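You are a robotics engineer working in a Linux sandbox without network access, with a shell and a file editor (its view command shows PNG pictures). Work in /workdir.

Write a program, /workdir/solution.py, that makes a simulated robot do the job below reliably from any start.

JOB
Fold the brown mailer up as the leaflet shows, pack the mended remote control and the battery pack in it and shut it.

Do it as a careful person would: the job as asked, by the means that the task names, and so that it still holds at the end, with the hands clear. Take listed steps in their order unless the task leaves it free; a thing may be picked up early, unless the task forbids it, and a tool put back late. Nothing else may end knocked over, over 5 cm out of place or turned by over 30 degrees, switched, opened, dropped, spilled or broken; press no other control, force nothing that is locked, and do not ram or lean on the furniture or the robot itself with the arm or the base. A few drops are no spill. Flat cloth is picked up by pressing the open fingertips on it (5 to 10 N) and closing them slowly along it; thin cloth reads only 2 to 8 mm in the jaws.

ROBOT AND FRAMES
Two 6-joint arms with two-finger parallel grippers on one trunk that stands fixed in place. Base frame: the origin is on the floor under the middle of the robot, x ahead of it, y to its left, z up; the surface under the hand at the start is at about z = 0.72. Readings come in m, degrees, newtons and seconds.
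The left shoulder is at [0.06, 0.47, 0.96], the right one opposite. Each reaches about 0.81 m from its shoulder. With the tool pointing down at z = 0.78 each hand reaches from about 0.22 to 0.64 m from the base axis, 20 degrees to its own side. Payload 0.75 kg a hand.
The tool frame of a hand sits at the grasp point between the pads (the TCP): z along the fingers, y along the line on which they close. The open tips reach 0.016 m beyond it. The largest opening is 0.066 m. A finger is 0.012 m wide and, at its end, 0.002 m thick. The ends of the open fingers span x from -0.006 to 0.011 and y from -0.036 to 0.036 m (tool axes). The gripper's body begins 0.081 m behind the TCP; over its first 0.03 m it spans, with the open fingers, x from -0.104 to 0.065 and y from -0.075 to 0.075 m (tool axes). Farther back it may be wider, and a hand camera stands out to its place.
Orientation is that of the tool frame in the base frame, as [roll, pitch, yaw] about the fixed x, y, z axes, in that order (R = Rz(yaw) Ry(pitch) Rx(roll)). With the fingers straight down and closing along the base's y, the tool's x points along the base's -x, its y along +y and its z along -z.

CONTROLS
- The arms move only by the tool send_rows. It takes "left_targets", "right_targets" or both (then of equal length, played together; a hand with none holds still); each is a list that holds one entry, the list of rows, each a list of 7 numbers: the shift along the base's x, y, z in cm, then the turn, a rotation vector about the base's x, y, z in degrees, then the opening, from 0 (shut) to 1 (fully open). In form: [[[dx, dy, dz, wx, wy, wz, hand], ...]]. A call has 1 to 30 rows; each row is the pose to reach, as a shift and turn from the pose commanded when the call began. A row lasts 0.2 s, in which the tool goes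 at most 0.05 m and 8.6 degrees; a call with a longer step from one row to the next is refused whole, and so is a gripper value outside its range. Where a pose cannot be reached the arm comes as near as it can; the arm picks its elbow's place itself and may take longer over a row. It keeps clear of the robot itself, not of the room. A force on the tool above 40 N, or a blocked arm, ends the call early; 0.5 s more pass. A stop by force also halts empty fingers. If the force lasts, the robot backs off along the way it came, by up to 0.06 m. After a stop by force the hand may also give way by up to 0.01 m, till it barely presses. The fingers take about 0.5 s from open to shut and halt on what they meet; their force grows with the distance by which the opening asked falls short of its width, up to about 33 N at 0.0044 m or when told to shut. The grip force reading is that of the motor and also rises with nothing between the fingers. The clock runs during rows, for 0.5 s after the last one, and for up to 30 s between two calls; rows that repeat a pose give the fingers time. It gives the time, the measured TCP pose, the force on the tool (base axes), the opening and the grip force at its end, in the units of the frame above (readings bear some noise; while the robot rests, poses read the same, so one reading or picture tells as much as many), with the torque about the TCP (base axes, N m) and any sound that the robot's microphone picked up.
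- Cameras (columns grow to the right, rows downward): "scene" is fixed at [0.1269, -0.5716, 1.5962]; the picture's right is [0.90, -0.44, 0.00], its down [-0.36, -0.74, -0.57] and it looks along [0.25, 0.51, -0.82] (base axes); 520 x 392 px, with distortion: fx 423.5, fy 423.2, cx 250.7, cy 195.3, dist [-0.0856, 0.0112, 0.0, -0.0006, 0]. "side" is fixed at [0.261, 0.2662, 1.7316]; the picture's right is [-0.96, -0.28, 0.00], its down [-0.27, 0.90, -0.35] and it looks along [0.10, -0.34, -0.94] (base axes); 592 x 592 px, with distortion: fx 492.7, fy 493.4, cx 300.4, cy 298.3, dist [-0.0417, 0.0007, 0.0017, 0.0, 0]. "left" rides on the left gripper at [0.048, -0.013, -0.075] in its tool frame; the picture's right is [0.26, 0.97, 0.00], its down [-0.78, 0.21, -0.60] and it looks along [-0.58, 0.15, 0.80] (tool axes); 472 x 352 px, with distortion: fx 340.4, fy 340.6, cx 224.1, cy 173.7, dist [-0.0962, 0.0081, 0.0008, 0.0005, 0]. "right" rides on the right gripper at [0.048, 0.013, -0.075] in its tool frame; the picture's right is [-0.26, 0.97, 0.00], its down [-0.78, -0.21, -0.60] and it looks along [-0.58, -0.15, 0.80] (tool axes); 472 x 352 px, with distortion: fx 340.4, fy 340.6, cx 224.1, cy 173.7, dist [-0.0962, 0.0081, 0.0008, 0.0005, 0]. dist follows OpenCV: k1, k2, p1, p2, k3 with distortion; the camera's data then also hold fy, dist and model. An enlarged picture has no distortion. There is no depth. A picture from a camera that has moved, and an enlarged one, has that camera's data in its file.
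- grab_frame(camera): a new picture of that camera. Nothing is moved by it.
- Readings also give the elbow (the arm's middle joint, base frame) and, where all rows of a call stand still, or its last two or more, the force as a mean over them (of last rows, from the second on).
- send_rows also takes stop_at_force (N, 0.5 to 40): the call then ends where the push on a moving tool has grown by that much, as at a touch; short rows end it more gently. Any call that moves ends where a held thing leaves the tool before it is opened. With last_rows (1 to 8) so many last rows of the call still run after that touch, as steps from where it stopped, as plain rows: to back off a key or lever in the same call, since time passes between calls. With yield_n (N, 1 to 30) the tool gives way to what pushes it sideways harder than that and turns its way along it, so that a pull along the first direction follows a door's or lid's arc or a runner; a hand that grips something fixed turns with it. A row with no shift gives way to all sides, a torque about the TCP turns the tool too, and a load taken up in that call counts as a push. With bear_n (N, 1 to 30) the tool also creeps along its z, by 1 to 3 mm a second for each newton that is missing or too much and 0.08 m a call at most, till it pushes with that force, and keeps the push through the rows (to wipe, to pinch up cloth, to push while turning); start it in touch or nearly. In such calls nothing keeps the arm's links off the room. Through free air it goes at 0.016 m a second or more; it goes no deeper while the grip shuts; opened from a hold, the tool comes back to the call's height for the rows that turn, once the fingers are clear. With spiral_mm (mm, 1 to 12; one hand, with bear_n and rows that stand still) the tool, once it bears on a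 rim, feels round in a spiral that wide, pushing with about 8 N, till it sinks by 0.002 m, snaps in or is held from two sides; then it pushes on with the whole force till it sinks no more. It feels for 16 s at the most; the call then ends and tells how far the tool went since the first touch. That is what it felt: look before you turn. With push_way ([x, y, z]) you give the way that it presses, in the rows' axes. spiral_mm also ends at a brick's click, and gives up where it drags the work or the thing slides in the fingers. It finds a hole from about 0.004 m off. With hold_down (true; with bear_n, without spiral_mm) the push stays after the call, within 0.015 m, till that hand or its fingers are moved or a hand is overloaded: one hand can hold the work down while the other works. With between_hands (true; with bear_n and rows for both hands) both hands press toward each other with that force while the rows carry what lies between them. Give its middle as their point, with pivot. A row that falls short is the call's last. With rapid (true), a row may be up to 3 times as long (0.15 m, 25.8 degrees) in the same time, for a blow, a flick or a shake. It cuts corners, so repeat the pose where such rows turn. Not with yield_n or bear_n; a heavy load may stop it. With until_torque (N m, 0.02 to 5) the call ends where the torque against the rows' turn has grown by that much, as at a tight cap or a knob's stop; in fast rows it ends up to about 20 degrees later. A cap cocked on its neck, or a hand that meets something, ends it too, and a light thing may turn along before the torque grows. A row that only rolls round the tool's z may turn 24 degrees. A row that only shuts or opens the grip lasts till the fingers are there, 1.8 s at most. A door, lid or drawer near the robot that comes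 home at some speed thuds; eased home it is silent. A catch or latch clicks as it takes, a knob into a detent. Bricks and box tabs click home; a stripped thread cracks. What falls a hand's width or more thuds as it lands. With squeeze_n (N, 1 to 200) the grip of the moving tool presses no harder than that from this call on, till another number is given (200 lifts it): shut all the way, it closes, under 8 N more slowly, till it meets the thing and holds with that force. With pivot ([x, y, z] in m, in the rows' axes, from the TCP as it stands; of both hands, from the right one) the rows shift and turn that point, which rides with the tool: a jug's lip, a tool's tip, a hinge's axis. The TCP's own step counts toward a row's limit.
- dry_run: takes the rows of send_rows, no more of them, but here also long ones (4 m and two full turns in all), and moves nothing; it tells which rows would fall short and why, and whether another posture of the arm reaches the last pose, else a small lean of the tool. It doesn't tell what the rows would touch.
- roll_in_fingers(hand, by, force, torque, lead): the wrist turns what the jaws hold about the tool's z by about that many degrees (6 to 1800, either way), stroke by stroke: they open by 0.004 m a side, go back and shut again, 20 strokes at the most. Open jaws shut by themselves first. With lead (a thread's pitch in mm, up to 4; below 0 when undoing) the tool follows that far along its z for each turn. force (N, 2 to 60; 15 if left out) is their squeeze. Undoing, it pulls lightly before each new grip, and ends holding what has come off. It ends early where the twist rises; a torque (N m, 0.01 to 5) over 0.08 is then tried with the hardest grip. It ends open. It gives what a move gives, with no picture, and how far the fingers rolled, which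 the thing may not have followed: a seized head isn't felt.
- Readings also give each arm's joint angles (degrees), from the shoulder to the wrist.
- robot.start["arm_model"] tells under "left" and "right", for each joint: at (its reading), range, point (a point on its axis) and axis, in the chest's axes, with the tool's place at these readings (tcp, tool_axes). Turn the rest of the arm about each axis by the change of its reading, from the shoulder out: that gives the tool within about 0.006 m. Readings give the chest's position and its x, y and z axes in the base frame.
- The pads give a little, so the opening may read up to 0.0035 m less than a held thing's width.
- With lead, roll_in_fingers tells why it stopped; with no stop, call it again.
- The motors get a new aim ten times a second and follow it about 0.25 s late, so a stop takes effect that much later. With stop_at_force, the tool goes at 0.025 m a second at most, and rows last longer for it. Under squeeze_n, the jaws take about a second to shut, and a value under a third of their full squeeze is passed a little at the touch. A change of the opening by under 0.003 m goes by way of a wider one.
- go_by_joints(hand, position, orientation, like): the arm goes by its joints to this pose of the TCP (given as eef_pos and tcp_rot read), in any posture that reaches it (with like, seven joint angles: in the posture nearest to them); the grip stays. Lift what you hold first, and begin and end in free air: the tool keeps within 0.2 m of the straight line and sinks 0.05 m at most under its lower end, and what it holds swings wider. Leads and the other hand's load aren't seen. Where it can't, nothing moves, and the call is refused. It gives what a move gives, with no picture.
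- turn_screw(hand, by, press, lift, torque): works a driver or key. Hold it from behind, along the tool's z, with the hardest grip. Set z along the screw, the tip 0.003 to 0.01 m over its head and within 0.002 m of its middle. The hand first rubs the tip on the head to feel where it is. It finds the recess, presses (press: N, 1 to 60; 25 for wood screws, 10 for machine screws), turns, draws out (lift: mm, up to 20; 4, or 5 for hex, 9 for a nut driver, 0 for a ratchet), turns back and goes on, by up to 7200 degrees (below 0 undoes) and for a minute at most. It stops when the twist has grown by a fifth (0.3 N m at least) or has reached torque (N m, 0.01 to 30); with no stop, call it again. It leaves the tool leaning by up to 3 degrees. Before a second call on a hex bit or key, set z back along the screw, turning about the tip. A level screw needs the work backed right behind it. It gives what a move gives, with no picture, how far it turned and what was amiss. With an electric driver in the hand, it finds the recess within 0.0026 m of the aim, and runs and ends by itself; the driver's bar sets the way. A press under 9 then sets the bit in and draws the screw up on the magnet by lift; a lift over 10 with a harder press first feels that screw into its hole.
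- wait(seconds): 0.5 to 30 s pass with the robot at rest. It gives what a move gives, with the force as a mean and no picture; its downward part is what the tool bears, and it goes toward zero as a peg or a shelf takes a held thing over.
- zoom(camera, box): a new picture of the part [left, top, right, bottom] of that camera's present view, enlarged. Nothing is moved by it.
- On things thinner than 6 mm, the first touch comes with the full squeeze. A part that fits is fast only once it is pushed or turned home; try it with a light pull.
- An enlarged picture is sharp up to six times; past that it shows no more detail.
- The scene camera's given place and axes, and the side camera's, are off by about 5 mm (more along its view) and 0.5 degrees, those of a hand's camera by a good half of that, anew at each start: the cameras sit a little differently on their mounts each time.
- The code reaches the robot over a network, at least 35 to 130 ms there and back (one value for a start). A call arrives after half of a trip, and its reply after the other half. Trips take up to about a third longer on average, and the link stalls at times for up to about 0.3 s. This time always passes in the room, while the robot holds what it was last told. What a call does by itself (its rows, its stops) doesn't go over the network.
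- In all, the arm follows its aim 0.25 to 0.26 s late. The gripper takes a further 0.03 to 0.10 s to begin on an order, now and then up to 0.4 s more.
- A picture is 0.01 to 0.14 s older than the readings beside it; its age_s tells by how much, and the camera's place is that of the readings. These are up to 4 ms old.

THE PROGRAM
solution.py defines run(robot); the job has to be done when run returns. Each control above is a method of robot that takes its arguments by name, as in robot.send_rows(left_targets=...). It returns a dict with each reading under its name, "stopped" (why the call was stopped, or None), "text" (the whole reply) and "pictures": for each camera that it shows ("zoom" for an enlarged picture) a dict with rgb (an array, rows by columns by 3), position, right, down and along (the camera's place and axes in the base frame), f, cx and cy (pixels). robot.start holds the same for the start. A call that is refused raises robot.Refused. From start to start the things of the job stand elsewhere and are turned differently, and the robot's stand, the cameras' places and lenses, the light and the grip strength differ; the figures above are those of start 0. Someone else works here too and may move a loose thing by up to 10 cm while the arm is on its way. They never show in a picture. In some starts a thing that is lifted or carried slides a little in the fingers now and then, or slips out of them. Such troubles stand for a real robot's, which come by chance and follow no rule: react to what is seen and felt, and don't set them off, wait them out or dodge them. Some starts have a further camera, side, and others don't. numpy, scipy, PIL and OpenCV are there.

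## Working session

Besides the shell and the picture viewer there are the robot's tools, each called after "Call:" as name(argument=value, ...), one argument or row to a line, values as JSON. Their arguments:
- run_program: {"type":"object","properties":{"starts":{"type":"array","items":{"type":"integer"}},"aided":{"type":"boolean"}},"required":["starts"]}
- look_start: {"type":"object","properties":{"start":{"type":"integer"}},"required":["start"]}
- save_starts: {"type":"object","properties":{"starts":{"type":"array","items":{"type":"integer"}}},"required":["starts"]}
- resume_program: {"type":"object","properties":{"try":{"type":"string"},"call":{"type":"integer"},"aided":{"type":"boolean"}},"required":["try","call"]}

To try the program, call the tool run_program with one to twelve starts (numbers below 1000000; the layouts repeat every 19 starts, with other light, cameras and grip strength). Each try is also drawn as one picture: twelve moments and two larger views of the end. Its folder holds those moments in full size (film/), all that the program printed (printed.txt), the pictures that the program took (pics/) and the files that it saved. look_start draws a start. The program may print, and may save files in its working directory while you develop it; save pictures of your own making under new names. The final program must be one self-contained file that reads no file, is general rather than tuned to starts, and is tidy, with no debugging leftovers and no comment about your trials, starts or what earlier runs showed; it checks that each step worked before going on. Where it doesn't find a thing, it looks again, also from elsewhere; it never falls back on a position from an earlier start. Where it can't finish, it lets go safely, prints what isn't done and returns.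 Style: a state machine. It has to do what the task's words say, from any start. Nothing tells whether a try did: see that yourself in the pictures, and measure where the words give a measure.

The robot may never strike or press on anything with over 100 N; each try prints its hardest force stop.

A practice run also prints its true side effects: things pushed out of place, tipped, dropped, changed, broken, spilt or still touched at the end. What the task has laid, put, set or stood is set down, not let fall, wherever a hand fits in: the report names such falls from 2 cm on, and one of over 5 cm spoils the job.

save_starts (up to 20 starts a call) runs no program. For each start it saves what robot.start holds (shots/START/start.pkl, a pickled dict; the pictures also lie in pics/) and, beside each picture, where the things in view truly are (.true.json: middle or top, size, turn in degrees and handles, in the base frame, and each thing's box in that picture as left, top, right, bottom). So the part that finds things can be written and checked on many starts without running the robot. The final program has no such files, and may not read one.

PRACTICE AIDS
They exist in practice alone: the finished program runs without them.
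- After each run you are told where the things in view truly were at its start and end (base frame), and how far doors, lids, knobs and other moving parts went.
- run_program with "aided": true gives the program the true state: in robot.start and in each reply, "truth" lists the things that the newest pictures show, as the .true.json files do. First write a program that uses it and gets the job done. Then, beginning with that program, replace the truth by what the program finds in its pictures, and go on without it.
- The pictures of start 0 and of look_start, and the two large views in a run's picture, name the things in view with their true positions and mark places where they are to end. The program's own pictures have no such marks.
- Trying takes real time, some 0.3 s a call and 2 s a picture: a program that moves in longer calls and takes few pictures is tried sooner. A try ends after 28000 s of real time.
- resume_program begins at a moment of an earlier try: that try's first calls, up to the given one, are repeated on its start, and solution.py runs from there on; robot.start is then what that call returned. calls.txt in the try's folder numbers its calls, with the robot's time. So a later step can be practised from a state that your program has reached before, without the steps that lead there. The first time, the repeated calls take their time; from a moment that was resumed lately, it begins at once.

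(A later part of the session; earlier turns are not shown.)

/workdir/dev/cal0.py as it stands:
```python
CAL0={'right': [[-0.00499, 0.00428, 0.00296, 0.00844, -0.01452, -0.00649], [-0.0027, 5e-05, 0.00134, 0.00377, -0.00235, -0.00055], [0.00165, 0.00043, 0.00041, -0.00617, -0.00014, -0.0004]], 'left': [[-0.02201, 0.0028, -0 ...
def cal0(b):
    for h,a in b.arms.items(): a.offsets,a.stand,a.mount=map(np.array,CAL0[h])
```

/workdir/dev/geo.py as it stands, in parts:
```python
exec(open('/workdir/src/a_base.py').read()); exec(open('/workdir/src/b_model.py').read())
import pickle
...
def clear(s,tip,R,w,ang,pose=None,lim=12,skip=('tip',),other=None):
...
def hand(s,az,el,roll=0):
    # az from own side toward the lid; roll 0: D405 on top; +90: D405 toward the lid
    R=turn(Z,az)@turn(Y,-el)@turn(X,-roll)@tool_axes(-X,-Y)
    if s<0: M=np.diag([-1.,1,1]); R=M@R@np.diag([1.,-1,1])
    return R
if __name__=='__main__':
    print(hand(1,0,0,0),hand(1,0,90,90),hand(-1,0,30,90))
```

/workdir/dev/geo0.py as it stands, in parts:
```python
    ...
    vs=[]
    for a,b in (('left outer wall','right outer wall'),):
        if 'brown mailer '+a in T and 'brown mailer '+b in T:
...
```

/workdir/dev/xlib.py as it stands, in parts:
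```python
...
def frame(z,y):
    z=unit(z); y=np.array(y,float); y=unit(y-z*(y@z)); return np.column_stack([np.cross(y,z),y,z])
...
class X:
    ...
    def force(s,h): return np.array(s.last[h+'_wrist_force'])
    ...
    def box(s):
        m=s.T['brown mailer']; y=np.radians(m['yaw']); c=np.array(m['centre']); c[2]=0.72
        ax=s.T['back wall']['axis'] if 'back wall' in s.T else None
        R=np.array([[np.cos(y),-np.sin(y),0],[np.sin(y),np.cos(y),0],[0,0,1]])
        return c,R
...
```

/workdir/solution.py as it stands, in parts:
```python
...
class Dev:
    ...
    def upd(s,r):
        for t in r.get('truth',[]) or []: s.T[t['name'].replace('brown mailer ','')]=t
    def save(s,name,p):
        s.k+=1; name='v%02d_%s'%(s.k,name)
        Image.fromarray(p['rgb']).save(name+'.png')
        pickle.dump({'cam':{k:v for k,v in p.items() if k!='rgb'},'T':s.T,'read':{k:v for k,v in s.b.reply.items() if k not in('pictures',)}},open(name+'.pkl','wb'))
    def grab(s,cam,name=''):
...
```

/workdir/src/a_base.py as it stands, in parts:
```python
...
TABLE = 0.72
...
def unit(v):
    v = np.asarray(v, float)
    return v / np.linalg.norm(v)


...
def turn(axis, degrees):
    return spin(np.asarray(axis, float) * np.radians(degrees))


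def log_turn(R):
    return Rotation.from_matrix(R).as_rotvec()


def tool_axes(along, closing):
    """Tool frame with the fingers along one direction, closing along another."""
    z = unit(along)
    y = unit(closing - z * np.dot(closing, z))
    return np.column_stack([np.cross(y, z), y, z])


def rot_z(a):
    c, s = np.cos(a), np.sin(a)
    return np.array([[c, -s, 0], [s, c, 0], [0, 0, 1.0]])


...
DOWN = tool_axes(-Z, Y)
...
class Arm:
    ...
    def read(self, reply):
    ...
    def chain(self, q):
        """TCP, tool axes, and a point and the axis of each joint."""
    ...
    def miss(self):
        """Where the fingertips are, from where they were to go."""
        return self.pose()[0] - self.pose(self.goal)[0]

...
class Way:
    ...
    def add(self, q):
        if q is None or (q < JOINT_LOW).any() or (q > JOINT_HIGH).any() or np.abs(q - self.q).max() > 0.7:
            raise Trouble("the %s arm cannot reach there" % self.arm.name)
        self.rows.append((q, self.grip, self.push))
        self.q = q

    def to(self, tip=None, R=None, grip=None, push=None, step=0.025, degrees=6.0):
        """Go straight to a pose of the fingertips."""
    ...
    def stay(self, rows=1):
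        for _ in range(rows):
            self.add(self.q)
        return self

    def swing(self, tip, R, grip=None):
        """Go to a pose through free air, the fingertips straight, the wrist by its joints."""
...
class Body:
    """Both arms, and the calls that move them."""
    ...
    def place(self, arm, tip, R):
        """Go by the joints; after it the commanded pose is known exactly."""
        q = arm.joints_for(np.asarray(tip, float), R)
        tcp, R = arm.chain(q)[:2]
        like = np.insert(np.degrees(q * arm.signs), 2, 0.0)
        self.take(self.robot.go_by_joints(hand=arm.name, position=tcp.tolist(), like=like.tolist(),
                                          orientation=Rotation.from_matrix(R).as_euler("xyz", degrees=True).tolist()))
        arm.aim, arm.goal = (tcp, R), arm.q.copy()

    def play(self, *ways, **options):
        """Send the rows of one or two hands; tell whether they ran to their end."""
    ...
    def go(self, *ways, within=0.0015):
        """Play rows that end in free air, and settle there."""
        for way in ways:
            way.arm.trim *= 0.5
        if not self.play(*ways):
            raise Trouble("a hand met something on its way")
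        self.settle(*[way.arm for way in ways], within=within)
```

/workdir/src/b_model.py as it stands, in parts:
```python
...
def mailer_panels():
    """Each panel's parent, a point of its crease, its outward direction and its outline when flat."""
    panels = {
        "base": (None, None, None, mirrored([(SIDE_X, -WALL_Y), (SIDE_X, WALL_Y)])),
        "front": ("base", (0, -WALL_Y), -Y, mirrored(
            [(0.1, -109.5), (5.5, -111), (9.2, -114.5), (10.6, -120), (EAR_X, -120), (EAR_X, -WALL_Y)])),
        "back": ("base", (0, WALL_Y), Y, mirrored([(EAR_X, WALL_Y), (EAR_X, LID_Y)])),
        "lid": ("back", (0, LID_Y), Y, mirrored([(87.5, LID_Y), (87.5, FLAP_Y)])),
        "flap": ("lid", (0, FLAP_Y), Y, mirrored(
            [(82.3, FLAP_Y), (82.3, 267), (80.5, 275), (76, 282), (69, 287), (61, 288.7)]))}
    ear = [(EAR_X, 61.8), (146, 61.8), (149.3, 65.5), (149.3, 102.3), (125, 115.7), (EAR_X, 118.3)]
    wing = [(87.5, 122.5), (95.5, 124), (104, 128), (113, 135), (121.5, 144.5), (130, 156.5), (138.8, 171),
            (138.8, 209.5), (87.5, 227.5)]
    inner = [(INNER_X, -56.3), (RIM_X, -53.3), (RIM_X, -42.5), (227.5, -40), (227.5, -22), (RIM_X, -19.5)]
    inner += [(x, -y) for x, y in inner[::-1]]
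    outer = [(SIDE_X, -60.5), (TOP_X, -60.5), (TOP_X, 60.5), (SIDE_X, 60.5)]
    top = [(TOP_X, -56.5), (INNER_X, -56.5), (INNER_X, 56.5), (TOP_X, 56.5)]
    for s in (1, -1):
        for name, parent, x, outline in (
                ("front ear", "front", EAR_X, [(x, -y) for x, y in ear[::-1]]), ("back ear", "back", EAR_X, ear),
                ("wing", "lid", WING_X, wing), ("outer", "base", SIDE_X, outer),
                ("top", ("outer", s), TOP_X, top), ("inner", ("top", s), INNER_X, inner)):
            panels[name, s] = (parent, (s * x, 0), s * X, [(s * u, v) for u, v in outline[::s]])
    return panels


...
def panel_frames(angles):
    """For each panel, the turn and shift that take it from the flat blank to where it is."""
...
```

```bash
cd /workdir && cat >> dev/geo.py <<'EOF'
def cost_of(room,out,soft={},want=8):
    c=max(0,14-room)**2*0.5
    for n,(d,l) in out.items():
        w=soft.get(n,1.0); c+=w*min(max(0,want-d),40)**2*0.2
    return c
def dp(s,frames,azs,els,rolls,soft={},pose=None,wturn=0.01,show=True):
    # frames: list of (tipfun(R)->tip, w, ang, other)
    G=[(a,e,r) for a in azs for e in els for r in rolls]; Rs=np.array([hand(s,*g) for g in G])
    tr=np.einsum('aij,bij->ab',Rs,Rs); D=np.degrees(np.arccos(np.clip((tr-1)/2,-1,1)))**2*wturn
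    acc=None; back=[]; info=[]
    for tip,w,ang,*o in frames:
        res=[clear(s,tip(R) if callable(tip) else tip,R,w,ang,pose,other=o[0] if o else None) for R in Rs]; info.append(res)
        c=np.array([cost_of(r[0],r[1],soft) for r in res])
        if acc is None: acc=c
        else: M=acc[:,None]+D; back.append(M.argmin(0)); acc=M.min(0)+c
    k=[int(acc.argmin())]
    for b in back[::-1]: k.append(int(b[k[-1]]))
    k=k[::-1]
    for i,j in enumerate(k): print(G[j],'room %.0f'%info[i][j][0],info[i][j][1],info[i][j][2])
    print('cost',acc.min()); return [G[j] for j in k]
EOF
sed -i "s/^if __name__=='__main__':/if False:/" dev/geo.py
cat > dev/g2.py <<'EOF'
exec(open('/workdir/dev/geo.py').read())
def onwall(a,x,r,sy=1,off=5):
    a=np.radians(a); return np.array([x,sy*(59+r*np.cos(a)+off*np.sin(a)),1.5+r*np.sin(a)-off*np.cos(a)])
fr=[(onwall(a,x,r),0,{'back':a,('back ear',1):e,('inner',1):18,('inner',-1):18}) for a,x,r,e in ((20,88,50,55),(40,86,50,45),(60,84,50,30),(80,80,50,25),(100,80,50,25),(120,80,50,25),(140,80,50,25),(165,80,50,10))]
dp(1,fr,range(-30,61,15),(30,40,50,60,75),range(-180,180,30),soft={'back ear+1':0.3,'back':0.2},pose=(0.33,0,-90))
print('holder')
for x,y in ((-50,-15),(-30,-30)):
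  fr=[(lambda R:np.array([x,y,3+abs(R[2,1])*33]),64,{'back':a,('inner',1):18,('inner',-1):18}) for a in (20,100,125)]
  dp(-1,fr,range(-45,16,15),(30,40,50,60),(0,180,90,-90),pose=(0.33,0,-90),wturn=10)
EOF
time python3 dev/g2.py
```

```text
(-15, 75, 150) room 25 {'back': (4, 'fing'), 'lid': (6, 'fing'), 'back ear+1': (-13, 'fing'), 'wing+1': (3, 'fing')} [ 42.  45.  84.  13.  39. 108.]
(-30, 75, 150) room 28 {'back': (2, 'fing'), 'lid': (1, 'fing'), 'back ear+1': (-1, 'fing'), 'wing+1': (0, 'fing')} [ 44.  42.  87.   7.  37. 129.]
(-30, 40, 150) room 19 {'back': (1, 'fing'), 'lid': (2, 'fing'), 'back ear+1': (-16, 'fing'), 'wing+1': (0, 'fing'), 'inner+1': (3, 'd405')} [ 41.  37. 116. 144.  25.  -9.]
(45, 30, -150) room 8 {'table': (8, 'd405'), 'back': (4, 'fing'), 'lid': (3, 'fing'), 'back ear+1': (4, 'fing'), 'wing+1': (3, 'fing')} [28. 62. 63. 56. 85. 82.]
(45, 40, -150) room 16 {'back': (6, 'fing'), 'lid': (6, 'fing'), 'back ear+1': (6, 'fing'), 'wing+1': (6, 'fing')} [32. 54. 72. 50. 76. 84.]
(45, 50, -150) room 22 {'back': (8, 'fing'), 'lid': (10, 'fing'), 'back ear+1': (8, 'fing'), 'wing+1': (9, 'fing')} [35. 48. 80. 43. 67. 87.]
(45, 50, -150) room 22 {'back': (10, 'fing'), 'back ear+1': (10, 'fing')} [36. 48. 84. 45. 64. 86.]
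(45, 50, -150) room 21 {'back': (10, 'fing'), 'back ear+1': (10, 'fing')} [37. 49. 86. 46. 62. 83.]
cost 210.53634809384107
holder
(-15, 30, 90) room 27 {'table': (11, 'fing'), 'inner-1': (9, 'fing')} [ -49.   41.  125. -148.   47.   81.]
(-15, 30, 90) room 27 {'table': (11, 'fing'), 'wing-1': (6, 'd405'), 'inner-1': (9, 'fing')} [ -49.   41.  125. -148.   47.   81.]
(-15, 30, 90) room 27 {'table': (11, 'fing'), 'lid': (-36, 'fing'), 'flap': (7, 'fing'), 'wing-1': (-23, 'fing'), 'inner-1': (9, 'fing')} [ -49.   41.  125. -148.   47.   81.]
cost 513.1999999999999
(0, 30, -90) room 28 {'table': (11, 'fing')} [ -47.   42.  118. -126.   47. -108.]
(0, 30, -90) room 28 {'table': (11, 'fing'), 'wing-1': (8, 'cam')} [ -47.   42.  118. -126.   47. -108.]
(0, 30, -90) room 28 {'table': (11, 'fing'), 'lid': (-49, 'fing'), 'flap': (1, 'rail'), 'back ear-1': (-5, 'cam'), 'wing-1': (-23, 'rail')} [ -47.   42.  118. -126.   47. -108.]
cost 555.8000000000001
real	0m42.275s
user	0m41.340s
sys	0m0.136s
```

```bash
cd /workdir && python3 - <<'EOF'
import re
s=open('src/a_base.py').read()
s=s.replace('''        self.rows.append((q, self.grip, self.push))
        self.q = q
''','''        (first, before), (last, after) = self.arm.chain(self.q)[:2], self.arm.chain(q)[:2]
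        n = int(max(np.linalg.norm(last - first) / 0.09, np.linalg.norm(log_turn(after @ before.T)) / 0.33)) + 1
        self.rows += [(self.q + (q - self.q) * (k + 1) / n, self.grip, self.push) for k in range(n)]
        self.q = q
''')
open('src/a_base.py','w').write(s)
EOF
cat > src/c_move.py <<'EOF'


class Mailer:
    """Where the mailer lies and how far each of its creases is folded."""

    def __init__(self, x, y, yaw):
        self.put(x, y, yaw)
        self.angles = {}

    def put(self, x, y, yaw):
        self.origin, self.yaw, self.axes = np.array([x, y, TABLE]), yaw, turn(Z, yaw)

    def at(self, point):
        return self.origin + np.asarray(point, float) @ self.axes.T / 1000

    def within(self, point):
        return (np.asarray(point, float) - self.origin) @ self.axes * 1000


def stance(bearing, elevation, roll):
    """Axes of the right hand in the mailer's frame.

    The wrist lies at that bearing (0 to the right, 90 toward the lid) and elevation from the fingertips.
    With roll 0 the large camera is on top, with roll 90 toward the lid.
    """
    return turn(Z, bearing) @ turn(Y, -elevation) @ turn(X, -roll) @ tool_axes(-X, -Y)


class Stroke(Way):
    """A way given in the mailer's frame for the right hand; the left hand takes its mirror image."""

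    def __init__(self, arm, mailer):
        super().__init__(arm)
        self.mailer = mailer
        self.frame = mailer.axes @ np.diag([-arm.side, 1.0, 1.0])
        self.flip = np.diag([1.0, -arm.side, 1.0])

    def local(self, tip):
        return (tip - self.mailer.origin) @ self.frame * 1000

    def world(self, point, axes):
        tip = self.tip if point is None else self.mailer.origin + self.frame @ point / 1000
        return tip, self.R if axes is None else self.frame @ axes @ self.flip

    def move(self, point=None, axes=None, push=None, step=25.0, **more):
        push = None if push is None else self.frame @ push
        return self.to(*self.world(point, axes), push=push, step=step / 1000, **more)

    def shift(self, by, **more):
        return self.move(self.local(self.tip) + by, **more)

    def fly(self, point, axes, grip=None):
        return self.swing(*self.world(point, axes), grip)
EOF
cat > dev/x3.py <<'EOF'

import pickle, time, base64
from PIL import Image
np.set_printoptions(precision=1,suppress=True,linewidth=170)
TN={'front':'front wall','back':'back wall','lid':'lid','flap':'tuck flap'}
for s_,n_ in ((1,'right'),(-1,'left')):
    for a_,b_ in (('front ear','front ear'),('back ear','back ear'),('wing','lid wing'),('outer','outer wall'),('top','wall top'),('inner','inner wall')): TN[a_,s_]=n_+' '+b_
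def short(n): return n if isinstance(n,str) else ('R' if n[1]>0 else 'L')+''.join(w[0] for w in n[0].split())
class Dev:
    def __init__(s,body):
        s.b=body; s.r=body.robot; s.T={}; s.fresh=set(); s.upd(s.r.start); s.k=0; s.cams={}; s.calls=0
        for k,p in s.r.start.get('pictures',{}).items(): s.cams[k]={a:v for a,v in p.items() if a!='rgb'}; s.cams[k]['shape']=p['rgb'].shape[:2]
        take=body.take
        def take2(reply):
            take(reply); s.upd(reply)
            for line in reply['text'].split('\n'):
                if any(w in line.lower() for w in ('click','thud','sound','crack','heard')): print('   SOUND',line[:150])
        body.take=take2
    def upd(s,r):
        if r.get('truth'): s.fresh=set()
        for t in r.get('truth',[]) or []: n=t['name'].replace('brown mailer ',''); s.T[n]=t; s.fresh.add(n)
    def save(s,name,p):
        s.k+=1; name='v%02d_%s'%(s.k,name)
        Image.fromarray(p['rgb']).save(name+'.png')
        pickle.dump({'cam':{k:v for k,v in p.items() if k!='rgb'},'T':s.T,'fresh':s.fresh,'read':{k:v for k,v in s.b.reply.items() if k not in('pictures',)}},open(name+'.pkl','wb'))
    def grab(s,cam,name=''):
        r=s.r.grab_frame(camera=cam); s.upd(r); p=r['pictures'][cam]; s.save(name,p); return p
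    def zoom(s,cam,P,half,name=''):
        c=s.cams[cam]
        d=np.array(P)-c['position']; z=d@c['along']
        x,y=d@c['right']/z,d@c['down']/z; k=1+c['dist'][0]*(x*x+y*y)
        u=c['cx']+c['f']*x*k; v=c['cy']+c['f']*y*k; w=half*c['f']/z
        H,W=c['shape']; hh=w*H/W
        r=s.r.zoom(camera=cam,box=[int(max(0,u-w)),int(max(0,v-hh)),int(min(W,u+w)),int(min(H,v+hh))]); s.upd(r); p=r['pictures']['zoom']
        s.save(name,p); return p
    def ang(s): return {k:s.T[n]['now'] for k,n in TN.items() if n in s.T}
    def angles(s):
        m=s.T['brown mailer']
        return ' '.join(short(k)+('=' if TN[k] in s.fresh else '~')+'%.0f'%v for k,v in s.ang().items() if abs(v)>0.5)+' | %.1f %.1f %.1f z%.0f t%s'%(*np.array(s.pose())*[1000,1000,1],m['centre'][2]*1000-721,m['tilt'])
    def pose(s):
        F=panel_frames(s.ang()); A=[[0,0]]; B=[s.T['brown mailer']['centre'][:2]]
        for k,n in TN.items():
            if n not in s.fresh: continue
            par,pt,out,poly=PANELS[k]; q=par; ok=True
            while q!='base': ok&=TN[q] in s.fresh; q=PANELS[q][0]
            if not ok: continue
            p=np.array([*pt,1.5])
            if not isinstance(k,str) and k[0] not in('outer','top','inner'): continue
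            R,t=F[k]; A.append((R@p+t)[:2]/1000); B.append(s.T[n]['pivot'][:2])
            P=np.array(poly); c=np.r_[(P.min(0)+P.max(0))/2,1.5]
            if k in('front','back','lid') or k[0] in('outer','top'): A.append((R@c+t)[:2]/1000); B.append(s.T[n]['centre'][:2])
        A=np.array(A);B=np.array(B); a=A-A.mean(0); b=B-B.mean(0); y0=np.radians(s.T['brown mailer']['yaw'])
        yaw=np.arctan2((a[:,0]*b[:,1]-a[:,1]*b[:,0]).sum()+0.001*np.sin(y0),(a*b).sum()+0.001*np.cos(y0))
        o=B.mean(0)-rot_z(yaw)[:2,:2]@A.mean(0); return o[0],o[1],np.degrees(yaw)
    def st(s,arm,m,tag=''):
        F=m.axes@np.diag([-arm.side,1,1]); print(tag,arm.name[0],'tip',(arm.pose()[0]-m.origin)@F*1000,'miss',arm.miss()@F*1000,'F',arm.force@F,'op %.1f'%(arm.opening*1000),'|',s.angles())
    def mark(s,name,extra=None):
        s.b.take(s.r.wait(seconds=0.5))
        pickle.dump(dict(arms={h:a.__dict__ for h,a in s.b.arms.items()},T=s.T,cams=s.cams,extra=extra,clock=s.b.reply['clock']),open('mark_%s.pkl'%name,'wb')); print('MARK',name,s.b.reply['clock'])
def setup(robot):
    b=Body(robot); d=Dev(b); d.extra=None
    if STATE:
        S=pickle.loads(base64.b64decode(STATE))
        for h,a in b.arms.items(): a.__dict__.update(S['arms'][h])
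        d.T=dict(S['T'],**d.T); d.cams=S['cams']; d.extra=S['extra']
    return b,d
EOF
cat > dev/mk.py <<'EOF'
import sys,glob,base64,pickle,re
# mk.py exp.py [run mark]
src=''.join(open(f).read() for f in sorted(glob.glob('/workdir/src/[a-y]_*.py')))
st=''
if len(sys.argv)>2:
    D=glob.glob('/workdir/runs/%03d_*'%int(sys.argv[2]))[0]; raw=open(D+'/mark_%s.pkl'%sys.argv[3],'rb').read(); st=base64.b64encode(raw).decode()
    t=pickle.loads(raw)['clock']; print(D.split('/')[-1],'clock',t,[l.strip()[:50] for l in open(D+'/calls.txt') if ' wait' in l and any(abs(float(x)-t)<0.7 for x in re.findall(r'\d+\.\d+',l)[:2])])
open('/workdir/solution.py','w').write(src+'\nSTATE=%r\n'%st+open('/workdir/dev/x3.py').read()+open('/workdir/dev/cal0.py').read()+open('/workdir/dev/prim.py').read()+open(sys.argv[1]).read())
EOF
cat > dev/prim.py <<'EOF'
V=lambda *a: np.array(a,float)
def drag(b,d,m,arm,goal,press=6):
    ax=stance(-20,70,110); m.put(*d.pose())
    ax=turn(Z,-20)@turn(Y,20)@stance(0,90,0)
    b.go(Stroke(arm,m).fly(V(30,0,40),ax,1).move(V(30,0,12)))
    b.play(Stroke(arm,m).move(V(30,0,4.5),step=4).move(push=-press*Z)); d.st(arm,m,'press')
    w=Stroke(arm,m); p0=np.array([*m.origin[:2],m.yaw]); n=int(max(np.linalg.norm(p0[:2]-goal[:2])/0.01,abs(p0[2]-goal[2])/2.5))+1
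    for k in range(1,n+1):
        m.put(*(p0+(np.array(goal)-p0)*k/n)); g=Stroke(arm,m); w.to(*g.world(V(30,0,4.5),ax))
    b.play(w); d.st(arm,m,'dragged')
    b.play(Stroke(arm,m).move(push=0*Z).shift(5*Z).shift(45*Z)); d.st(arm,m,'up'); m.put(*d.pose())
def pinch(b,d,m,arm,E,n,ax,top=45,press=12,sq=7,tilt=-1.8,span=63.0):
    m.put(*d.pose()); about=np.cross(-n,Z); low=5*abs(ax[2,0]); A=E+n*(span+1)+(3+low)*Z
    def pose(a,half): T=turn(about,a); return A-T@n*(half+1),T@ax
    p,R=pose(tilt,33)
    b.go(Stroke(arm,m).fly(p+40*Z,R,1).move(p+8*Z),within=0.0006)
    b.play(Stroke(arm,m).move(p,step=4).move(push=-press*Z)); d.st(arm,m,'press')
    w=Stroke(arm,m); print('   tilt err',np.degrees(w.frame.T@log_turn(arm.pose()[1]@w.R.T))*-arm.side)
    b.play(Stroke(arm,m).move(grip=54/66).stay(2),squeeze_n=sq); d.st(arm,m,'squeeze')
    half=arm.opening*500
    b.play(Stroke(arm,m).move(*pose(6,half),degrees=2.5)); d.st(arm,m,6)
    w=Stroke(arm,m)
    for a in np.arange(10,top+1,5): w.move(*pose(a,half))
    b.play(w); d.st(arm,m,top)
    w=Stroke(arm,m)
    for a in np.arange(top-5,top*0.5,-5): w.move(*pose(a,half))
    b.play(w.move(push=-2*Z))
    b.play(Stroke(arm,m).move(grip=1),squeeze_n=200)
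    b.play(Stroke(arm,m).move(push=0*Z).shift(6*Z-3*n).shift(50*Z)); d.st(arm,m,'off')
EOF
cat > dev/e10.py <<'EOF'
def run(robot):
    b,d=setup(robot); cal0(b); L,R=b.left,b.right; m=Mailer(*d.pose()); print(d.angles())
    b.place(L,[0.35,0.3,0.92],DOWN); b.place(R,[0.35,-0.2,0.92],DOWN); d.grab('side')
    drag(b,d,m,R,(0.345,0,-90))
    d.mark('a')
    pinch(b,d,m,R,V(224.5,0,0),-X,turn(X,10)@stance(0,90,90))
    pinch(b,d,m,R,V(70,-120,0),Y,stance(0,70,0))
    pinch(b,d,m,R,V(105,117.6,0),-Y,stance(0,80,0),top=50)
    b.go(Stroke(R,m).fly(V(220,0,150),stance(0,70,0)))
    pinch(b,d,m,L,V(224.5,0,0),-X,turn(X,10)@stance(0,90,90))
    d.grab('side'); print(d.angles()); d.mark('b')
EOF
python3 dev/mk.py dev/e10.py; head -3 runs/013_start0/calls.txt
```

```text
1 1.8 s go_by_joints
2 3.0 s go_by_joints
3 3.1 s dry_run
```

Call:
run_program(
  starts=[0],
  aided=true,
)

```text
start 0: the program ran to its end; ended at 93 s after 58 calls; force stops 0; side effects: none; picture: runs/014_start0/film.png
truly, at the start (base frame, m): brown mailer middle [0.339, 0.045, 0.721], turned -97.0 degrees; mended remote control middle [0.27, -0.321, 0.728], turned -86.0 degrees; brown mailer inside top [0.343, 0.044, 0.723], turned -97.0 degrees; battery pack middle [0.475, -0.362, 0.728], turned -88.0 degrees; brown mailer back wall middle [0.428, 0.034, 0.721], turned to -0.0 degrees (shut 90.0, open 0.0); brown mailer front wall middle [0.25, 0.055, 0.721], turned to 0.0 degrees (shut 90.0, open 0.0); brown mailer left outer wall middle [0.354, 0.173, 0.721], turned to -0.0 degrees (shut 90.0, open 0.0); brown mailer right outer wall middle [0.324, -0.083, 0.721], turned to -0.0 degrees (shut 90.0, open 0.0); brown mailer left back ear middle [0.441, 0.155,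 0.721], turned to 0.0 degrees (shut 90.0, open 0.0); brown mailer right back ear middle [0.412, -0.086, 0.721], turned to 0.0 degrees (shut 90.0, open 0.0); brown mailer left front ear middle [0.265, 0.175, 0.721], turned to -0.0 degrees (shut 90.0, open 0.0); brown mailer left wall top middle [0.358, 0.206, 0.721], turned to 0.0 degrees (shut 90.0, open 0.0); brown mailer right front ear middle [0.237, -0.065, 0.721], turned to -0.0 degrees (shut 90.0, open 0.0); brown mailer lid middle [0.515, 0.024, 0.721], turned to -0.0 degrees (shut 90.0, open 0.0); brown mailer right wall top middle [0.32, -0.117, 0.721], turned to 0.0 degrees (shut 90.0, open 0.0); brown mailer right inner wall middle [0.316, -0.15, 0.721], turned to 0.0 degrees (shut 90.0, open 0.0)
truly, at the end (base frame, m): brown mailer middle [0.342, 0.014, 0.722], turned -93.0 degrees; mended remote control middle [0.27, -0.321, 0.728], turned -86.0 degrees; brown mailer inside top [0.346, 0.014, 0.723], turned -93.0 degrees; battery pack middle [0.475, -0.362, 0.728], turned -88.0 degrees; brown mailer left inner wall middle [0.352, 0.208, 0.732], turned to 19.9 degrees (shut 90.0, open 0.0); brown mailer left wall top middle [0.351, 0.177, 0.722], turned to -0.1 degrees (shut 90.0, open 0.0); brown mailer left outer wall middle [0.349, 0.143, 0.722], turned to 0.0 degrees (shut 90.0, open 0.0); brown mailer left back ear middle [0.437, 0.13, 0.722], turned to 0.1 degrees (shut 90.0, open 0.0); brown mailer left front ear middle [0.26, 0.14, 0.722], turned to 0.0 degrees (shut 90.0, open 0.0); brown mailer right inner wall middle [0.332, -0.18, 0.731], turned to 17.8 degrees (shut 90.0, open 0.0); brown mailer right wall top middle [0.333, -0.148, 0.722], turned to -0.3 degrees (shut 90.0, open 0.0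); brown mailer left lid wing middle [0.526, 0.114, 0.722], turned to 0.0 degrees (shut 90.0, open 0.0); brown mailer right outer wall middle [0.335, -0.115, 0.722], turned to 0.0 degrees (shut 90.0, open 0.0); brown mailer back wall middle [0.432, 0.009, 0.722], turned to -0.0 degrees (shut 90.0, open 0.0); brown mailer front wall middle [0.253, 0.019, 0.722], turned to 0.1 degrees (shut 90.0, open 0.0); brown mailer right front ear middle [0.248, -0.102, 0.722], turned to 0.0 degrees (shut 90.0, open 0.0)
truly, parts that move: brown mailer back wall turns from 90 (shut) to 0 (open) degrees: -0 at the start, -0 to -0 on the way, -0 at the end; brown mailer front wall turns from 90 (shut) to 0 (open) degrees: 0 at the start, 0 to 0.1 on the way, 0.1 at the end; brown mailer left outer wall turns from 90 (shut) to 0 (open) degrees: -0 at the start, -0.2 to -0 on the way, 0 at the end; brown mailer right outer wall turns from 90 (shut) to 0 (open) degrees: -0 at the start, -0.2 to -0 on the way, 0 at the end; brown mailer left back ear turns from 90 (shut) to 0 (open) degrees: 0 at the start, 0 to 0.1 on the way, 0.1 at the end; brown mailer right back ear turns from 90 (shut) to 0 (open) degrees: 0 at the start, 0 to 0 on the way, 0 at the end; brown mailer left front ear turns from 90 (shut) to 0 (open) degrees: -0 at the start, -0 to -0 on the way, 0 at the end; brown mailer left wall top turns from 90 (shut) to 0 (open) degrees: 0 at the start, -0.1 to 4.5 on the way, -0.1 at the end
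0.7] F [ 2.7  0.2 14. ] op 66.0 |  | 340.2 14.9 -92.9 z1 t0
   tilt err [ 0.1  0.1 -0.2]
squeeze r tip [192.9   0.1   3.2] miss [-1.5  0.1  0.4] F [ 0.7  0.3 13.4] op 62.5 |  | 340.3 14.9 -92.9 z1 t0
6 r tip [192.8  -0.3   7.5] miss [ 0.2 -0.3  0.3] F [ 2.6 -1.8 17.7] op 62.4 | Rt=2 Ri=7 | 340.3 14.9 -92.9 z1 t0
45 r tip [182.4  -0.   26. ] miss [-0.9 -0.  -0.7] F [ 2.1  0.5 16.2] op 59.9 | Rt=7 Ri=43 | 340.4 15.0 -92.9 z1 t0
off r tip [196.    0.2  71.4] miss [ 3.3  0.2 -2.1] F [-1.1 -0.1 -2.9] op 65.5 | Ri=18 | 341.4 17.3 -93.0 z1 t0
press r tip [ 71.3 -91.1  37.4] miss [ 1.3 -1.1 33.8] F [-0.4  0.6  1.5] op 65.5 | Ri=18 | 341.3 17.3 -93.0 z1 t0
   tilt err [-0.4 -0.5  0.1]
squeeze r tip [ 72.  -91.5  36.2] miss [ 2.  -1.5 32.6] F [0.3 0.5 1.8] op 58.6 | Ri=18 | 341.3 17.3 -93.0 z1 t0
6 r tip [ 74.5 -89.   39.2] miss [ 4.5 -2.9 31.3] F [ 2.3 -1.5  1.3] op 55.1 | Ri=18 | 341.3 17.3 -93.0 z1 t0
45 r tip [ 72.5 -75.9  51.2] miss [ 2.5  1.5 25.1] F [ 2.2 -1.6  1.7] op 54.9 | Ri=18 | 341.3 17.3 -93.0 z1 t0
off r tip [ 61.1 -85.6 114.2] miss [-8.9  0.9 40.7] F [-1.   0.3 -2.4] op 65.8 | Ri=18 | 341.3 17.3 -93.0 z1 t0
press r tip [110.5  81.4  27.7] miss [ 5.5 -6.2 24.9] F [-0.3  0.1  2. ] op 65.8 | Ri=18 | 341.4 17.2 -93.0 z1 t0
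   tilt err [-0.6 -0.7  1.1]
squeeze r tip [111.4  80.2  24.7] miss [ 6.4 -7.4 21.9] F [0.5 0.6 1. ] op 54.0 | Ri=18 | 341.4 17.2 -93.0 z1 t0
6 r tip [111.3  72.5  30.8] miss [ 6.3 -9.  24. ] F [-2.7  3.6 -3. ] op 54.0 | Ri=18 | 341.4 17.2 -93.0 z1 t0
50 r tip [114.6  57.5  42.3] miss [  9.6 -14.1  17. ] F [-0.4  0.8  1.4] op 54.0 | Ri=18 | 341.3 17.2 -92.9 z1 t0
off r tip [100.   78.5 109.8] miss [-5.  -2.3 35.9] F [ 0.1  0.7 -2.8] op 66.0 | Ri=18 | 341.4 17.2 -93.0 z1 t0
press l tip [193.3   0.6   2.3] miss [-1.2  0.6 -0.5] F [ 1.4 -0.3 16.8] op 66.2 | Ri=18 | 341.3 17.3 -93.0 z1 t0
   tilt err [0.4 0.4 0.1]
squeeze l tip [193.2   0.6   2.3] miss [-1.3  0.6 -0.5] F [ 0.8  0.6 19. ] op 64.9 | Ri=18 | 341.3 17.9 -93.0 z1 t0
6 l tip [192.9   0.9   6.8] miss [-0.9  0.9 -0.6] F [ 1.8 -1.3 16.5] op 64.8 | Ri=18 Lt=4 Li=4 | 341.4 17.7 -93.0 z1 t0
45 l tip [183.    0.5  25.5] miss [-1.1  0.5 -2. ] F [ 5.  -0.4 18.1] op 59.8 | Ri=18 Lt=4 Li=46 | 341.4 17.1 -93.0 z1 t0
stopped: stopped in row 5 (left hand): the held thing left the tool; the commanded pose is now the measured one
off l tip [192.7   3.1  76.4] miss [-2.5  2.4  3.3] F [ 0.8 -1.3 -2.7] op 66.0 | Ri=18 Li=20 | 342.1 14.1 -93.1 z1 t0
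Ri=18 Li=20 | 342.1 14.1 -93.1 z1 t0
MARK b 92.8
```

```bash
cd /workdir && cat $(ls -d runs/* | tail -1)/printed.txt
```

```text
 | 338.8 44.7 -96.7 z0 t0
press r tip [28.6 -0.4  5.9] miss [-1.4 -0.4  1.4] F [ 2.4  0.4 12. ] op 65.8 |  | 338.8 44.9 -96.7 z0 t0
dragged r tip [28.  -6.3  6. ] miss [-2.  -6.3  1.5] F [-5.4  0.3  3.3] op 66.0 |  | 339.7 15.9 -92.9 z1 t0
up r tip [33.2 -1.8 50.8] miss [ 3.2 -1.8 -3.7] F [ 0.8  0.3 -1.9] op 66.1 |  | 340.2 14.9 -92.9 z1 t0
MARK a 11.2
press r tip [194.6   0.1   3.5] miss [0.2 0.1 0.7] F [ 2.7  0.2 14. ] op 66.0 |  | 340.2 14.9 -92.9 z1 t0
   tilt err [ 0.1  0.1 -0.2]
squeeze r tip [192.9   0.1   3.2] miss [-1.5  0.1  0.4] F [ 0.7  0.3 13.4] op 62.5 |  | 340.3 14.9 -92.9 z1 t0
6 r tip [192.8  -0.3   7.5] miss [ 0.2 -0.3  0.3] F [ 2.6 -1.8 17.7] op 62.4 | Rt=2 Ri=7 | 340.3 14.9 -92.9 z1 t0
45 r tip [182.4  -0.   26. ] miss [-0.9 -0.  -0.7] F [ 2.1  0.5 16.2] op 59.9 | Rt=7 Ri=43 | 340.4 15.0 -92.9 z1 t0
off r tip [196.    0.2  71.4] miss [ 3.3  0.2 -2.1] F [-1.1 -0.1 -2.9] op 65.5 | Ri=18 | 341.4 17.3 -93.0 z1 t0
press r tip [ 71.3 -91.1  37.4] miss [ 1.3 -1.1 33.8] F [-0.4  0.6  1.5] op 65.5 | Ri=18 | 341.3 17.3 -93.0 z1 t0
   tilt err [-0.4 -0.5  0.1]
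squeeze r tip [ 72.  -91.5  36.2] miss [ 2.  -1.5 32.6] F [0.3 0.5 1.8] op 58.6 | Ri=18 | 341.3 17.3 -93.0 z1 t0
6 r tip [ 74.5 -89.   39.2] miss [ 4.5 -2.9 31.3] F [ 2.3 -1.5  1.3] op 55.1 | Ri=18 | 341.3 17.3 -93.0 z1 t0
45 r tip [ 72.5 -75.9  51.2] miss [ 2.5  1.5 25.1] F [ 2.2 -1.6  1.7] op 54.9 | Ri=18 | 341.3 17.3 -93.0 z1 t0
off r tip [ 61.1 -85.6 114.2] miss [-8.9  0.9 40.7] F [-1.   0.3 -2.4] op 65.8 | Ri=18 | 341.3 17.3 -93.0 z1 t0
press r tip [110.5  81.4  27.7] miss [ 5.5 -6.2 24.9] F [-0.3  0.1  2. ] op 65.8 | Ri=18 | 341.4 17.2 -93.0 z1 t0
   tilt err [-0.6 -0.7  1.1]
squeeze r tip [111.4  80.2  24.7] miss [ 6.4 -7.4 21.9] F [0.5 0.6 1. ] op 54.0 | Ri=18 | 341.4 17.2 -93.0 z1 t0
6 r tip [111.3  72.5  30.8] miss [ 6.3 -9.  24. ] F [-2.7  3.6 -3. ] op 54.0 | Ri=18 | 341.4 17.2 -93.0 z1 t0
50 r tip [114.6  57.5  42.3] miss [  9.6 -14.1  17. ] F [-0.4  0.8  1.4] op 54.0 | Ri=18 | 341.3 17.2 -92.9 z1 t0
off r tip [100.   78.5 109.8] miss [-5.  -2.3 35.9] F [ 0.1  0.7 -2.8] op 66.0 | Ri=18 | 341.4 17.2 -93.0 z1 t0
press l tip [193.3   0.6   2.3] miss [-1.2  0.6 -0.5] F [ 1.4 -0.3 16.8] op 66.2 | Ri=18 | 341.3 17.3 -93.0 z1 t0
   tilt err [0.4 0.4 0.1]
squeeze l tip [193.2   0.6   2.3] miss [-1.3  0.6 -0.5] F [ 0.8  0.6 19. ] op 64.9 | Ri=18 | 341.3 17.9 -93.0 z1 t0
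6 l tip [192.9   0.9   6.8] miss [-0.9  0.9 -0.6] F [ 1.8 -1.3 16.5] op 64.8 | Ri=18 Lt=4 Li=4 | 341.4 17.7 -93.0 z1 t0
45 l tip [183.    0.5  25.5] miss [-1.1  0.5 -2. ] F [ 5.  -0.4 18.1] op 59.8 | Ri=18 Lt=4 Li=46 | 341.4 17.1 -93.0 z1 t0
stopped: stopped in row 5 (left hand): the held thing left the tool; the commanded pose is now the measured one
off l tip [192.7   3.1  76.4] miss [-2.5  2.4  3.3] F [ 0.8 -1.3 -2.7] op 66.0 | Ri=18 Li=20 | 342.1 14.1 -93.1 z1 t0
Ri=18 Li=20 | 342.1 14.1 -93.1 z1 t0
MARK b 92.8
```

```bash
cd /workdir && sed -n 8,26p runs/014_start0/calls.txt | cut -c1-250; python3 - <<'EOF'
s=open('/workdir/dev/x3.py').read()
s=s.replace("if any(w in line.lower() for w in ('click','thud','sound','crack','heard')): print('   SOUND',line[:150])","if any(w in line.lower() for w in ('click','thud','sound','crack','heard','short','reach')): print('   TEXT',line[:260])")
open('/workdir/dev/x3.py','w').write(s)
EOF
cat > dev/e11.py <<'EOF'
def drag2(b,d,m,arm,goal,press=6,mu=0.6,bear=None,at=V(0,0,0),lean=20):
    m.put(*d.pose()); ax=turn(Z,-20)@turn(Y,lean)@stance(0,90,0); P=at+(3+5*abs(ax[2,0]))*Z
    b.go(Stroke(arm,m).fly(P+30*Z,ax,1).move(P+8*Z))
    b.play(Stroke(arm,m).move(P,step=4).move(push=-press*Z))
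    w=Stroke(arm,m); p0=np.array([*m.origin[:2],m.yaw]); n=int(max(np.linalg.norm(p0[:2]-goal[:2])/0.008,abs(p0[2]-goal[2])/2))+1
    v=np.r_[unit(goal[:2]-p0[:2]),0]
    for k in range(1,n+1):
        m.put(*(p0+(np.array(goal)-p0)*k/n)); g=Stroke(arm,m); w.to(*g.world(P,ax),push=press*(mu*v-Z))
    b.play(w,**({'bear_n':bear} if bear else {})); d.st(arm,m,'dragged to %s'%goal)
    b.play(Stroke(arm,m).move(push=0*Z).shift(5*Z).shift(25*Z)); b.place(arm,*arm.pose()); print(d.angles())
def run(robot):
    b,d=setup(robot); cal0(b); L,R=b.left,b.right; m=Mailer(*d.pose()); print(d.angles())
    b.place(L,[0.35,0.3,0.92],DOWN); b.place(R,[0.35,-0.2,0.92],DOWN); d.grab('side')
    drag2(b,d,m,R,V(0.31,0,-75),press=5,mu=0.6)
    drag2(b,d,m,R,V(0.34,0.04,-100),press=3,mu=0.6)
    drag2(b,d,m,R,V(0.31,0,-75),press=2,mu=0.6,bear=3)
    drag2(b,d,m,R,V(0.34,0.04,-100),press=9,mu=0.6)
    drag2(b,d,m,R,V(0.35,0,-90),press=5,mu=0.6)
    print(b.reply['text']); print(b.reply.keys())
    b.play(Stroke(R,m).fly(V(70,-110,60),stance(0,70,0)).move(V(70,-110,10))); print(b.reply['text']); d.st(R,m)
    b.play(Stroke(R,m).move(V(70,-60,60))); print(b.reply['text']); d.st(R,m)
EOF
python3 dev/mk.py dev/e11.py
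```

```text
8 11.2 s wait
9 13.9 s send_rows
10 14.7 s send_rows
11 15.5 s send_rows
12 16.3 s send_rows
13 17.6 s send_rows
14 23.6 s send_rows
15 25.0 s send_rows
16 27.8 s send_rows
17 30.2 s send_rows
18 31.8 s send_rows
19 33.2 s send_rows
20 35.9 s send_rows
21 36.7 s send_rows
22 37.5 s send_rows
23 38.4 s send_rows
24 39.2 s send_rows
25 41.9 s send_rows
26 43.9 s send_rows
```

Call:
run_program(
  starts=[0],
  aided=true,
)

```text
start 0: the program ran to its end; ended at 45 s after 34 calls; force stops 0; side effects: none; picture: runs/015_start0/film.png
truly, at the start (base frame, m): brown mailer middle [0.339, 0.045, 0.721], turned -97.0 degrees; mended remote control middle [0.27, -0.321, 0.728], turned -86.0 degrees; brown mailer inside top [0.343, 0.044, 0.723], turned -97.0 degrees; battery pack middle [0.475, -0.362, 0.728], turned -88.0 degrees; brown mailer back wall middle [0.428, 0.034, 0.721], turned to -0.0 degrees (shut 90.0, open 0.0); brown mailer front wall middle [0.25, 0.055, 0.721], turned to 0.0 degrees (shut 90.0, open 0.0); brown mailer left outer wall middle [0.354, 0.173, 0.721], turned to -0.0 degrees (shut 90.0, open 0.0); brown mailer right outer wall middle [0.324, -0.083, 0.721], turned to -0.0 degrees (shut 90.0, open 0.0); brown mailer left back ear middle [0.441, 0.155, 0.721], turned to 0.0 degrees (shut 90.0, open 0.0); brown mailer right back ear middle [0.412, -0.086, 0.721], turned to 0.0 degrees (shut 90.0, open 0.0); brown mailer left front ear middle [0.265, 0.175, 0.721], turned to -0.0 degrees (shut 90.0, open 0.0); brown mailer left wall top middle [0.358, 0.206, 0.721], turned to 0.0 degrees (shut 90.0, open 0.0); brown mailer right front ear middle [0.237, -0.065, 0.721], turned to -0.0 degrees (shut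 90.0, open 0.0); brown mailer lid middle [0.515, 0.024, 0.721], turned to -0.0 degrees (shut 90.0, open 0.0); brown mailer right wall top middle [0.32, -0.117, 0.721], turned to 0.0 degrees (shut 90.0, open 0.0); brown mailer right inner wall middle [0.316, -0.15, 0.721], turned to 0.0 degrees (shut 90.0, open 0.0)
truly, at the end (base frame, m): brown mailer middle [0.346, 0.007, 0.722], turned -92.0 degrees; mended remote control middle [0.27, -0.321, 0.728], turned -86.0 degrees; brown mailer inside top [0.35, 0.007, 0.723], turned -92.0 degrees; battery pack middle [0.475, -0.362, 0.728], turned -88.0 degrees; brown mailer right front ear middle [0.254, -0.11, 0.722], turned to 0.0 degrees (shut 90.0, open 0.0); brown mailer right outer wall middle [0.342, -0.121, 0.722], turned to 0.1 degrees (shut 90.0, open 0.0); brown mailer front wall middle [0.257, 0.011, 0.722], turned to 0.2 degrees (shut 90.0, open 0.0); brown mailer right wall top middle [0.34, -0.155, 0.722], turned to 0.0 degrees (shut 90.0, open 0.0); brown mailer right inner wall middle [0.339, -0.189, 0.722], turned to 0.0 degrees (shut 90.0, open 0.0); brown mailer right back ear middle [0.43, -0.117, 0.722], turned to 0.0 degrees (shut 90.0, open 0.0); brown mailer back wall middle [0.436, 0.004, 0.722], turned to -0.0 degrees (shut 90.0, open 0.0); brown mailer left inner wall middle [0.354, 0.203, 0.722], turned to 0.0 degrees (shut 90.0, open 0.0); brown mailer left front ear middle [0.263, 0.132, 0.722], turned to 0.2 degrees (shut 90.0, open 0.0); brown mailer left outer wall middle [0.351, 0.136, 0.722], turned to -0.0 degrees (shut 90.0, open 0.0); brown mailer left wall top middle [0.353, 0.17, 0.722], turned to 0.0 degrees (shut 90.0, open 0.0); brown mailer right lid wing middle [0.521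, -0.109, 0.722], turned to 0.1 degrees (shut 90.0, open 0.0)
truly, parts that move: brown mailer back wall turns from 90 (shut) to 0 (open) degrees: -0 at the start, -0 to -0 on the way, -0 at the end; brown mailer front wall turns from 90 (shut) to 0 (open) degrees: 0 at the start, 0 to 0.2 on the way, 0.2 at the end; brown mailer left outer wall turns from 90 (shut) to 0 (open) degrees: -0 at the start, -0 to 0.1 on the way, -0 at the end; brown mailer right outer wall turns from 90 (shut) to 0 (open) degrees: -0 at the start, -0 to 0.1 on the way, 0.1 at the end; brown mailer left back ear turns from 90 (shut) to 0 (open) degrees: 0 at the start, 0 to 0.2 on the way, 0.2 at the end; brown mailer right back ear turns from 90 (shut) to 0 (open) degrees: 0 at the start, 0 to 0 on the way, 0 at the end; brown mailer left front ear turns from 90 (shut) to 0 (open) degrees: -0 at the start, -0 to 0.2 on the way, 0.2 at the end; brown mailer left wall top turns from 90 (shut) to 0 (open) degrees: 0 at the start, 0 to 0 on the way, 0 at the end
position: [0.0, 0.0002, 0.96]
chest axes: [[1.0, 0.0, 0.0], [0.0, 1.0, 0.0], [0.0, 0.0, 1.0]]
dict_keys(['stopped', 'text', 'clock', 'left_eef_pos', 'left_tcp_rot', 'left_wrist_force', 'left_ft_torque', 'left_opening', 'left_gripper_force', 'left_joint angles', 'left_elbow', 'right_eef_pos', 'right_tcp_rot', 'right_wrist_force', 'right_ft_torque', 'right_opening', 'right_gripper_force', 'right_joint angles', 'right_elbow', 'chest position', 'chest axes', 'truth', 'pictures'])
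   TEXT right hand out of reach, approached as far as the arm can: row 5 (row 5: the arm would meet the robot's body; short by 0.009 m and 0.0 degrees)
clock: 43.3
left_eef_pos: [0.3467, 0.3004, 0.9299]
left_tcp_rot: [-177.3, -3.4, 177.4]
left_wrist_force: [0.5, -0.7, -0.5]
left_ft_torque: [0.02, 0.01, 0.0]
left_opening: 0.0662
left_gripper_force: 0.0
left_joint angles: [28.3, 1.7, 0.0, 113.7, 4.3, 66.5, 23.9]
left_elbow: [0.1214, 0.4394, 1.2564]
right_eef_pos: [0.2384, -0.0723, 0.7784]
right_tcp_rot: [179.9, 19.7, -89.4]
right_wrist_force: [0.3, -0.7, 1.3]
right_ft_torque: [-0.08, 0.0, 0.01]
right_opening: 0.0662
right_gripper_force: 0.0
right_joint angles: [61.5, 26.9, 0.0, 114.4, 24.8, 23.4, -50.7]
right_elbow: [0.1515, -0.3049, 1.1998]
right hand out of reach, approached as far as the arm can: row 5 (row 5: the arm would meet the robot's body; short by 0.009 m and 0.0 degrees)
right joints allow a turn about the tool's z of: [0.0, 0.0]
chest position: [0.0, 0.0002, 0.96]
chest axes: [[1.0, 0.0, 0.0], [0.0, 1.0, 0.0], [0.0, 0.0, 1.0]]
 r tip [  68.9 -110.7   44. ] miss [-1.1 -0.7 34. ] F [0.7 0.3 1.3] op 66.2 |  | 346.4 7.4 -92.2 z1 t0
clock: 44.5
left_eef_pos: [0.3467, 0.3004, 0.93]
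left_tcp_rot: [-177.3, -3.4, 177.4]
left_wrist_force: [1.2, -0.1, 1.0]
left_ft_torque: [0.01, 0.0, 0.0]
left_opening: 0.0662
left_gripper_force: 0.2
left_joint angles: [28.3, 1.7, 0.0, 113.7, 4.3, 66.5, 23.9]
left_elbow: [0.1214, 0.4394, 1.2564]
right_eef_pos: [0.2876, -0.0764, 0.8241]
right_tcp_rot: [179.5, 19.1, -90.0]
right_wrist_force: [0.0, 0.6, -2.2]
right_ft_torque: [0.05, 0.0, -0.01]
right_opening: 0.0662
right_gripper_force: 0.1
right_joint angles: [55.1, 23.7, 0.0, 107.6, 19.9, 34.8, -50.1]
right_elbow: [0.1605, -0.3255, 1.2128]
right joints allow a turn about the tool's z of: [220.0, -120.0]
chest position: [0.0, 0.0002, 0.96]
chest axes: [[1.0, 0.0, 0.0], [0.0, 1.0, 0.0], [0.0, 0.0, 1.0]]
 r tip [ 73.  -62.   89.6] miss [ 3.  -2.  29.6] F [-0.6  0.  -2.2] op 66.2 |  | 346.4 7.4 -92.2 z1 t0
```

```bash
cd /workdir && head -14 $(ls -d runs/* | tail -1)/printed.txt
```

```text
 | 338.8 44.7 -96.7 z0 t0
dragged to [  0.3   0.  -75. ] r tip [ 4.3 -1.9  5.8] miss [ 4.3 -1.9  1.1] F [-3.6  2.7  1.6] op 66.2 |  | 320.8 18.0 -91.0 z0 t0
 | 320.3 18.0 -91.0 z0 t0
dragged to [   0.3    0.  -100. ] r tip [-1.8  1.   6.2] miss [-1.8  1.   1.5] F [ 6.5 -2.   7.5] op 66.0 |  | 336.3 40.7 -93.7 z0 t0
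 | 336.5 40.8 -93.8 z0 t0
dragged to [  0.3   0.  -75. ] r tip [-8.3  7.   6.3] miss [-8.3  7.   1.6] F [-4.6  3.4  6.9] op 65.9 |  | 318.1 10.0 -90.0 z0 t0
 | 317.3 8.0 -89.7 z1 t0
dragged to [   0.3    0.  -100. ] r tip [-1.9  2.1  5.8] miss [-1.9  2.1  1.1] F [ 8.3 -2.6 12.5] op 66.2 |  | 341.6 41.5 -95.5 z0 t0
 | 341.6 41.7 -95.5 z0 t0
dragged to [  0.3   0.  -90. ] r tip [ 2.7 -0.5  6.2] miss [ 2.7 -0.5  1.5] F [-4.7  0.6  4.1] op 66.2 |  | 346.9 8.0 -92.3 z0 t0
 | 346.4 7.4 -92.2 z1 t0
clock: 41.6
left_eef_pos: [0.3467, 0.3003, 0.9299]
left_tcp_rot: [-177.3, -3.4, 177.4]
```

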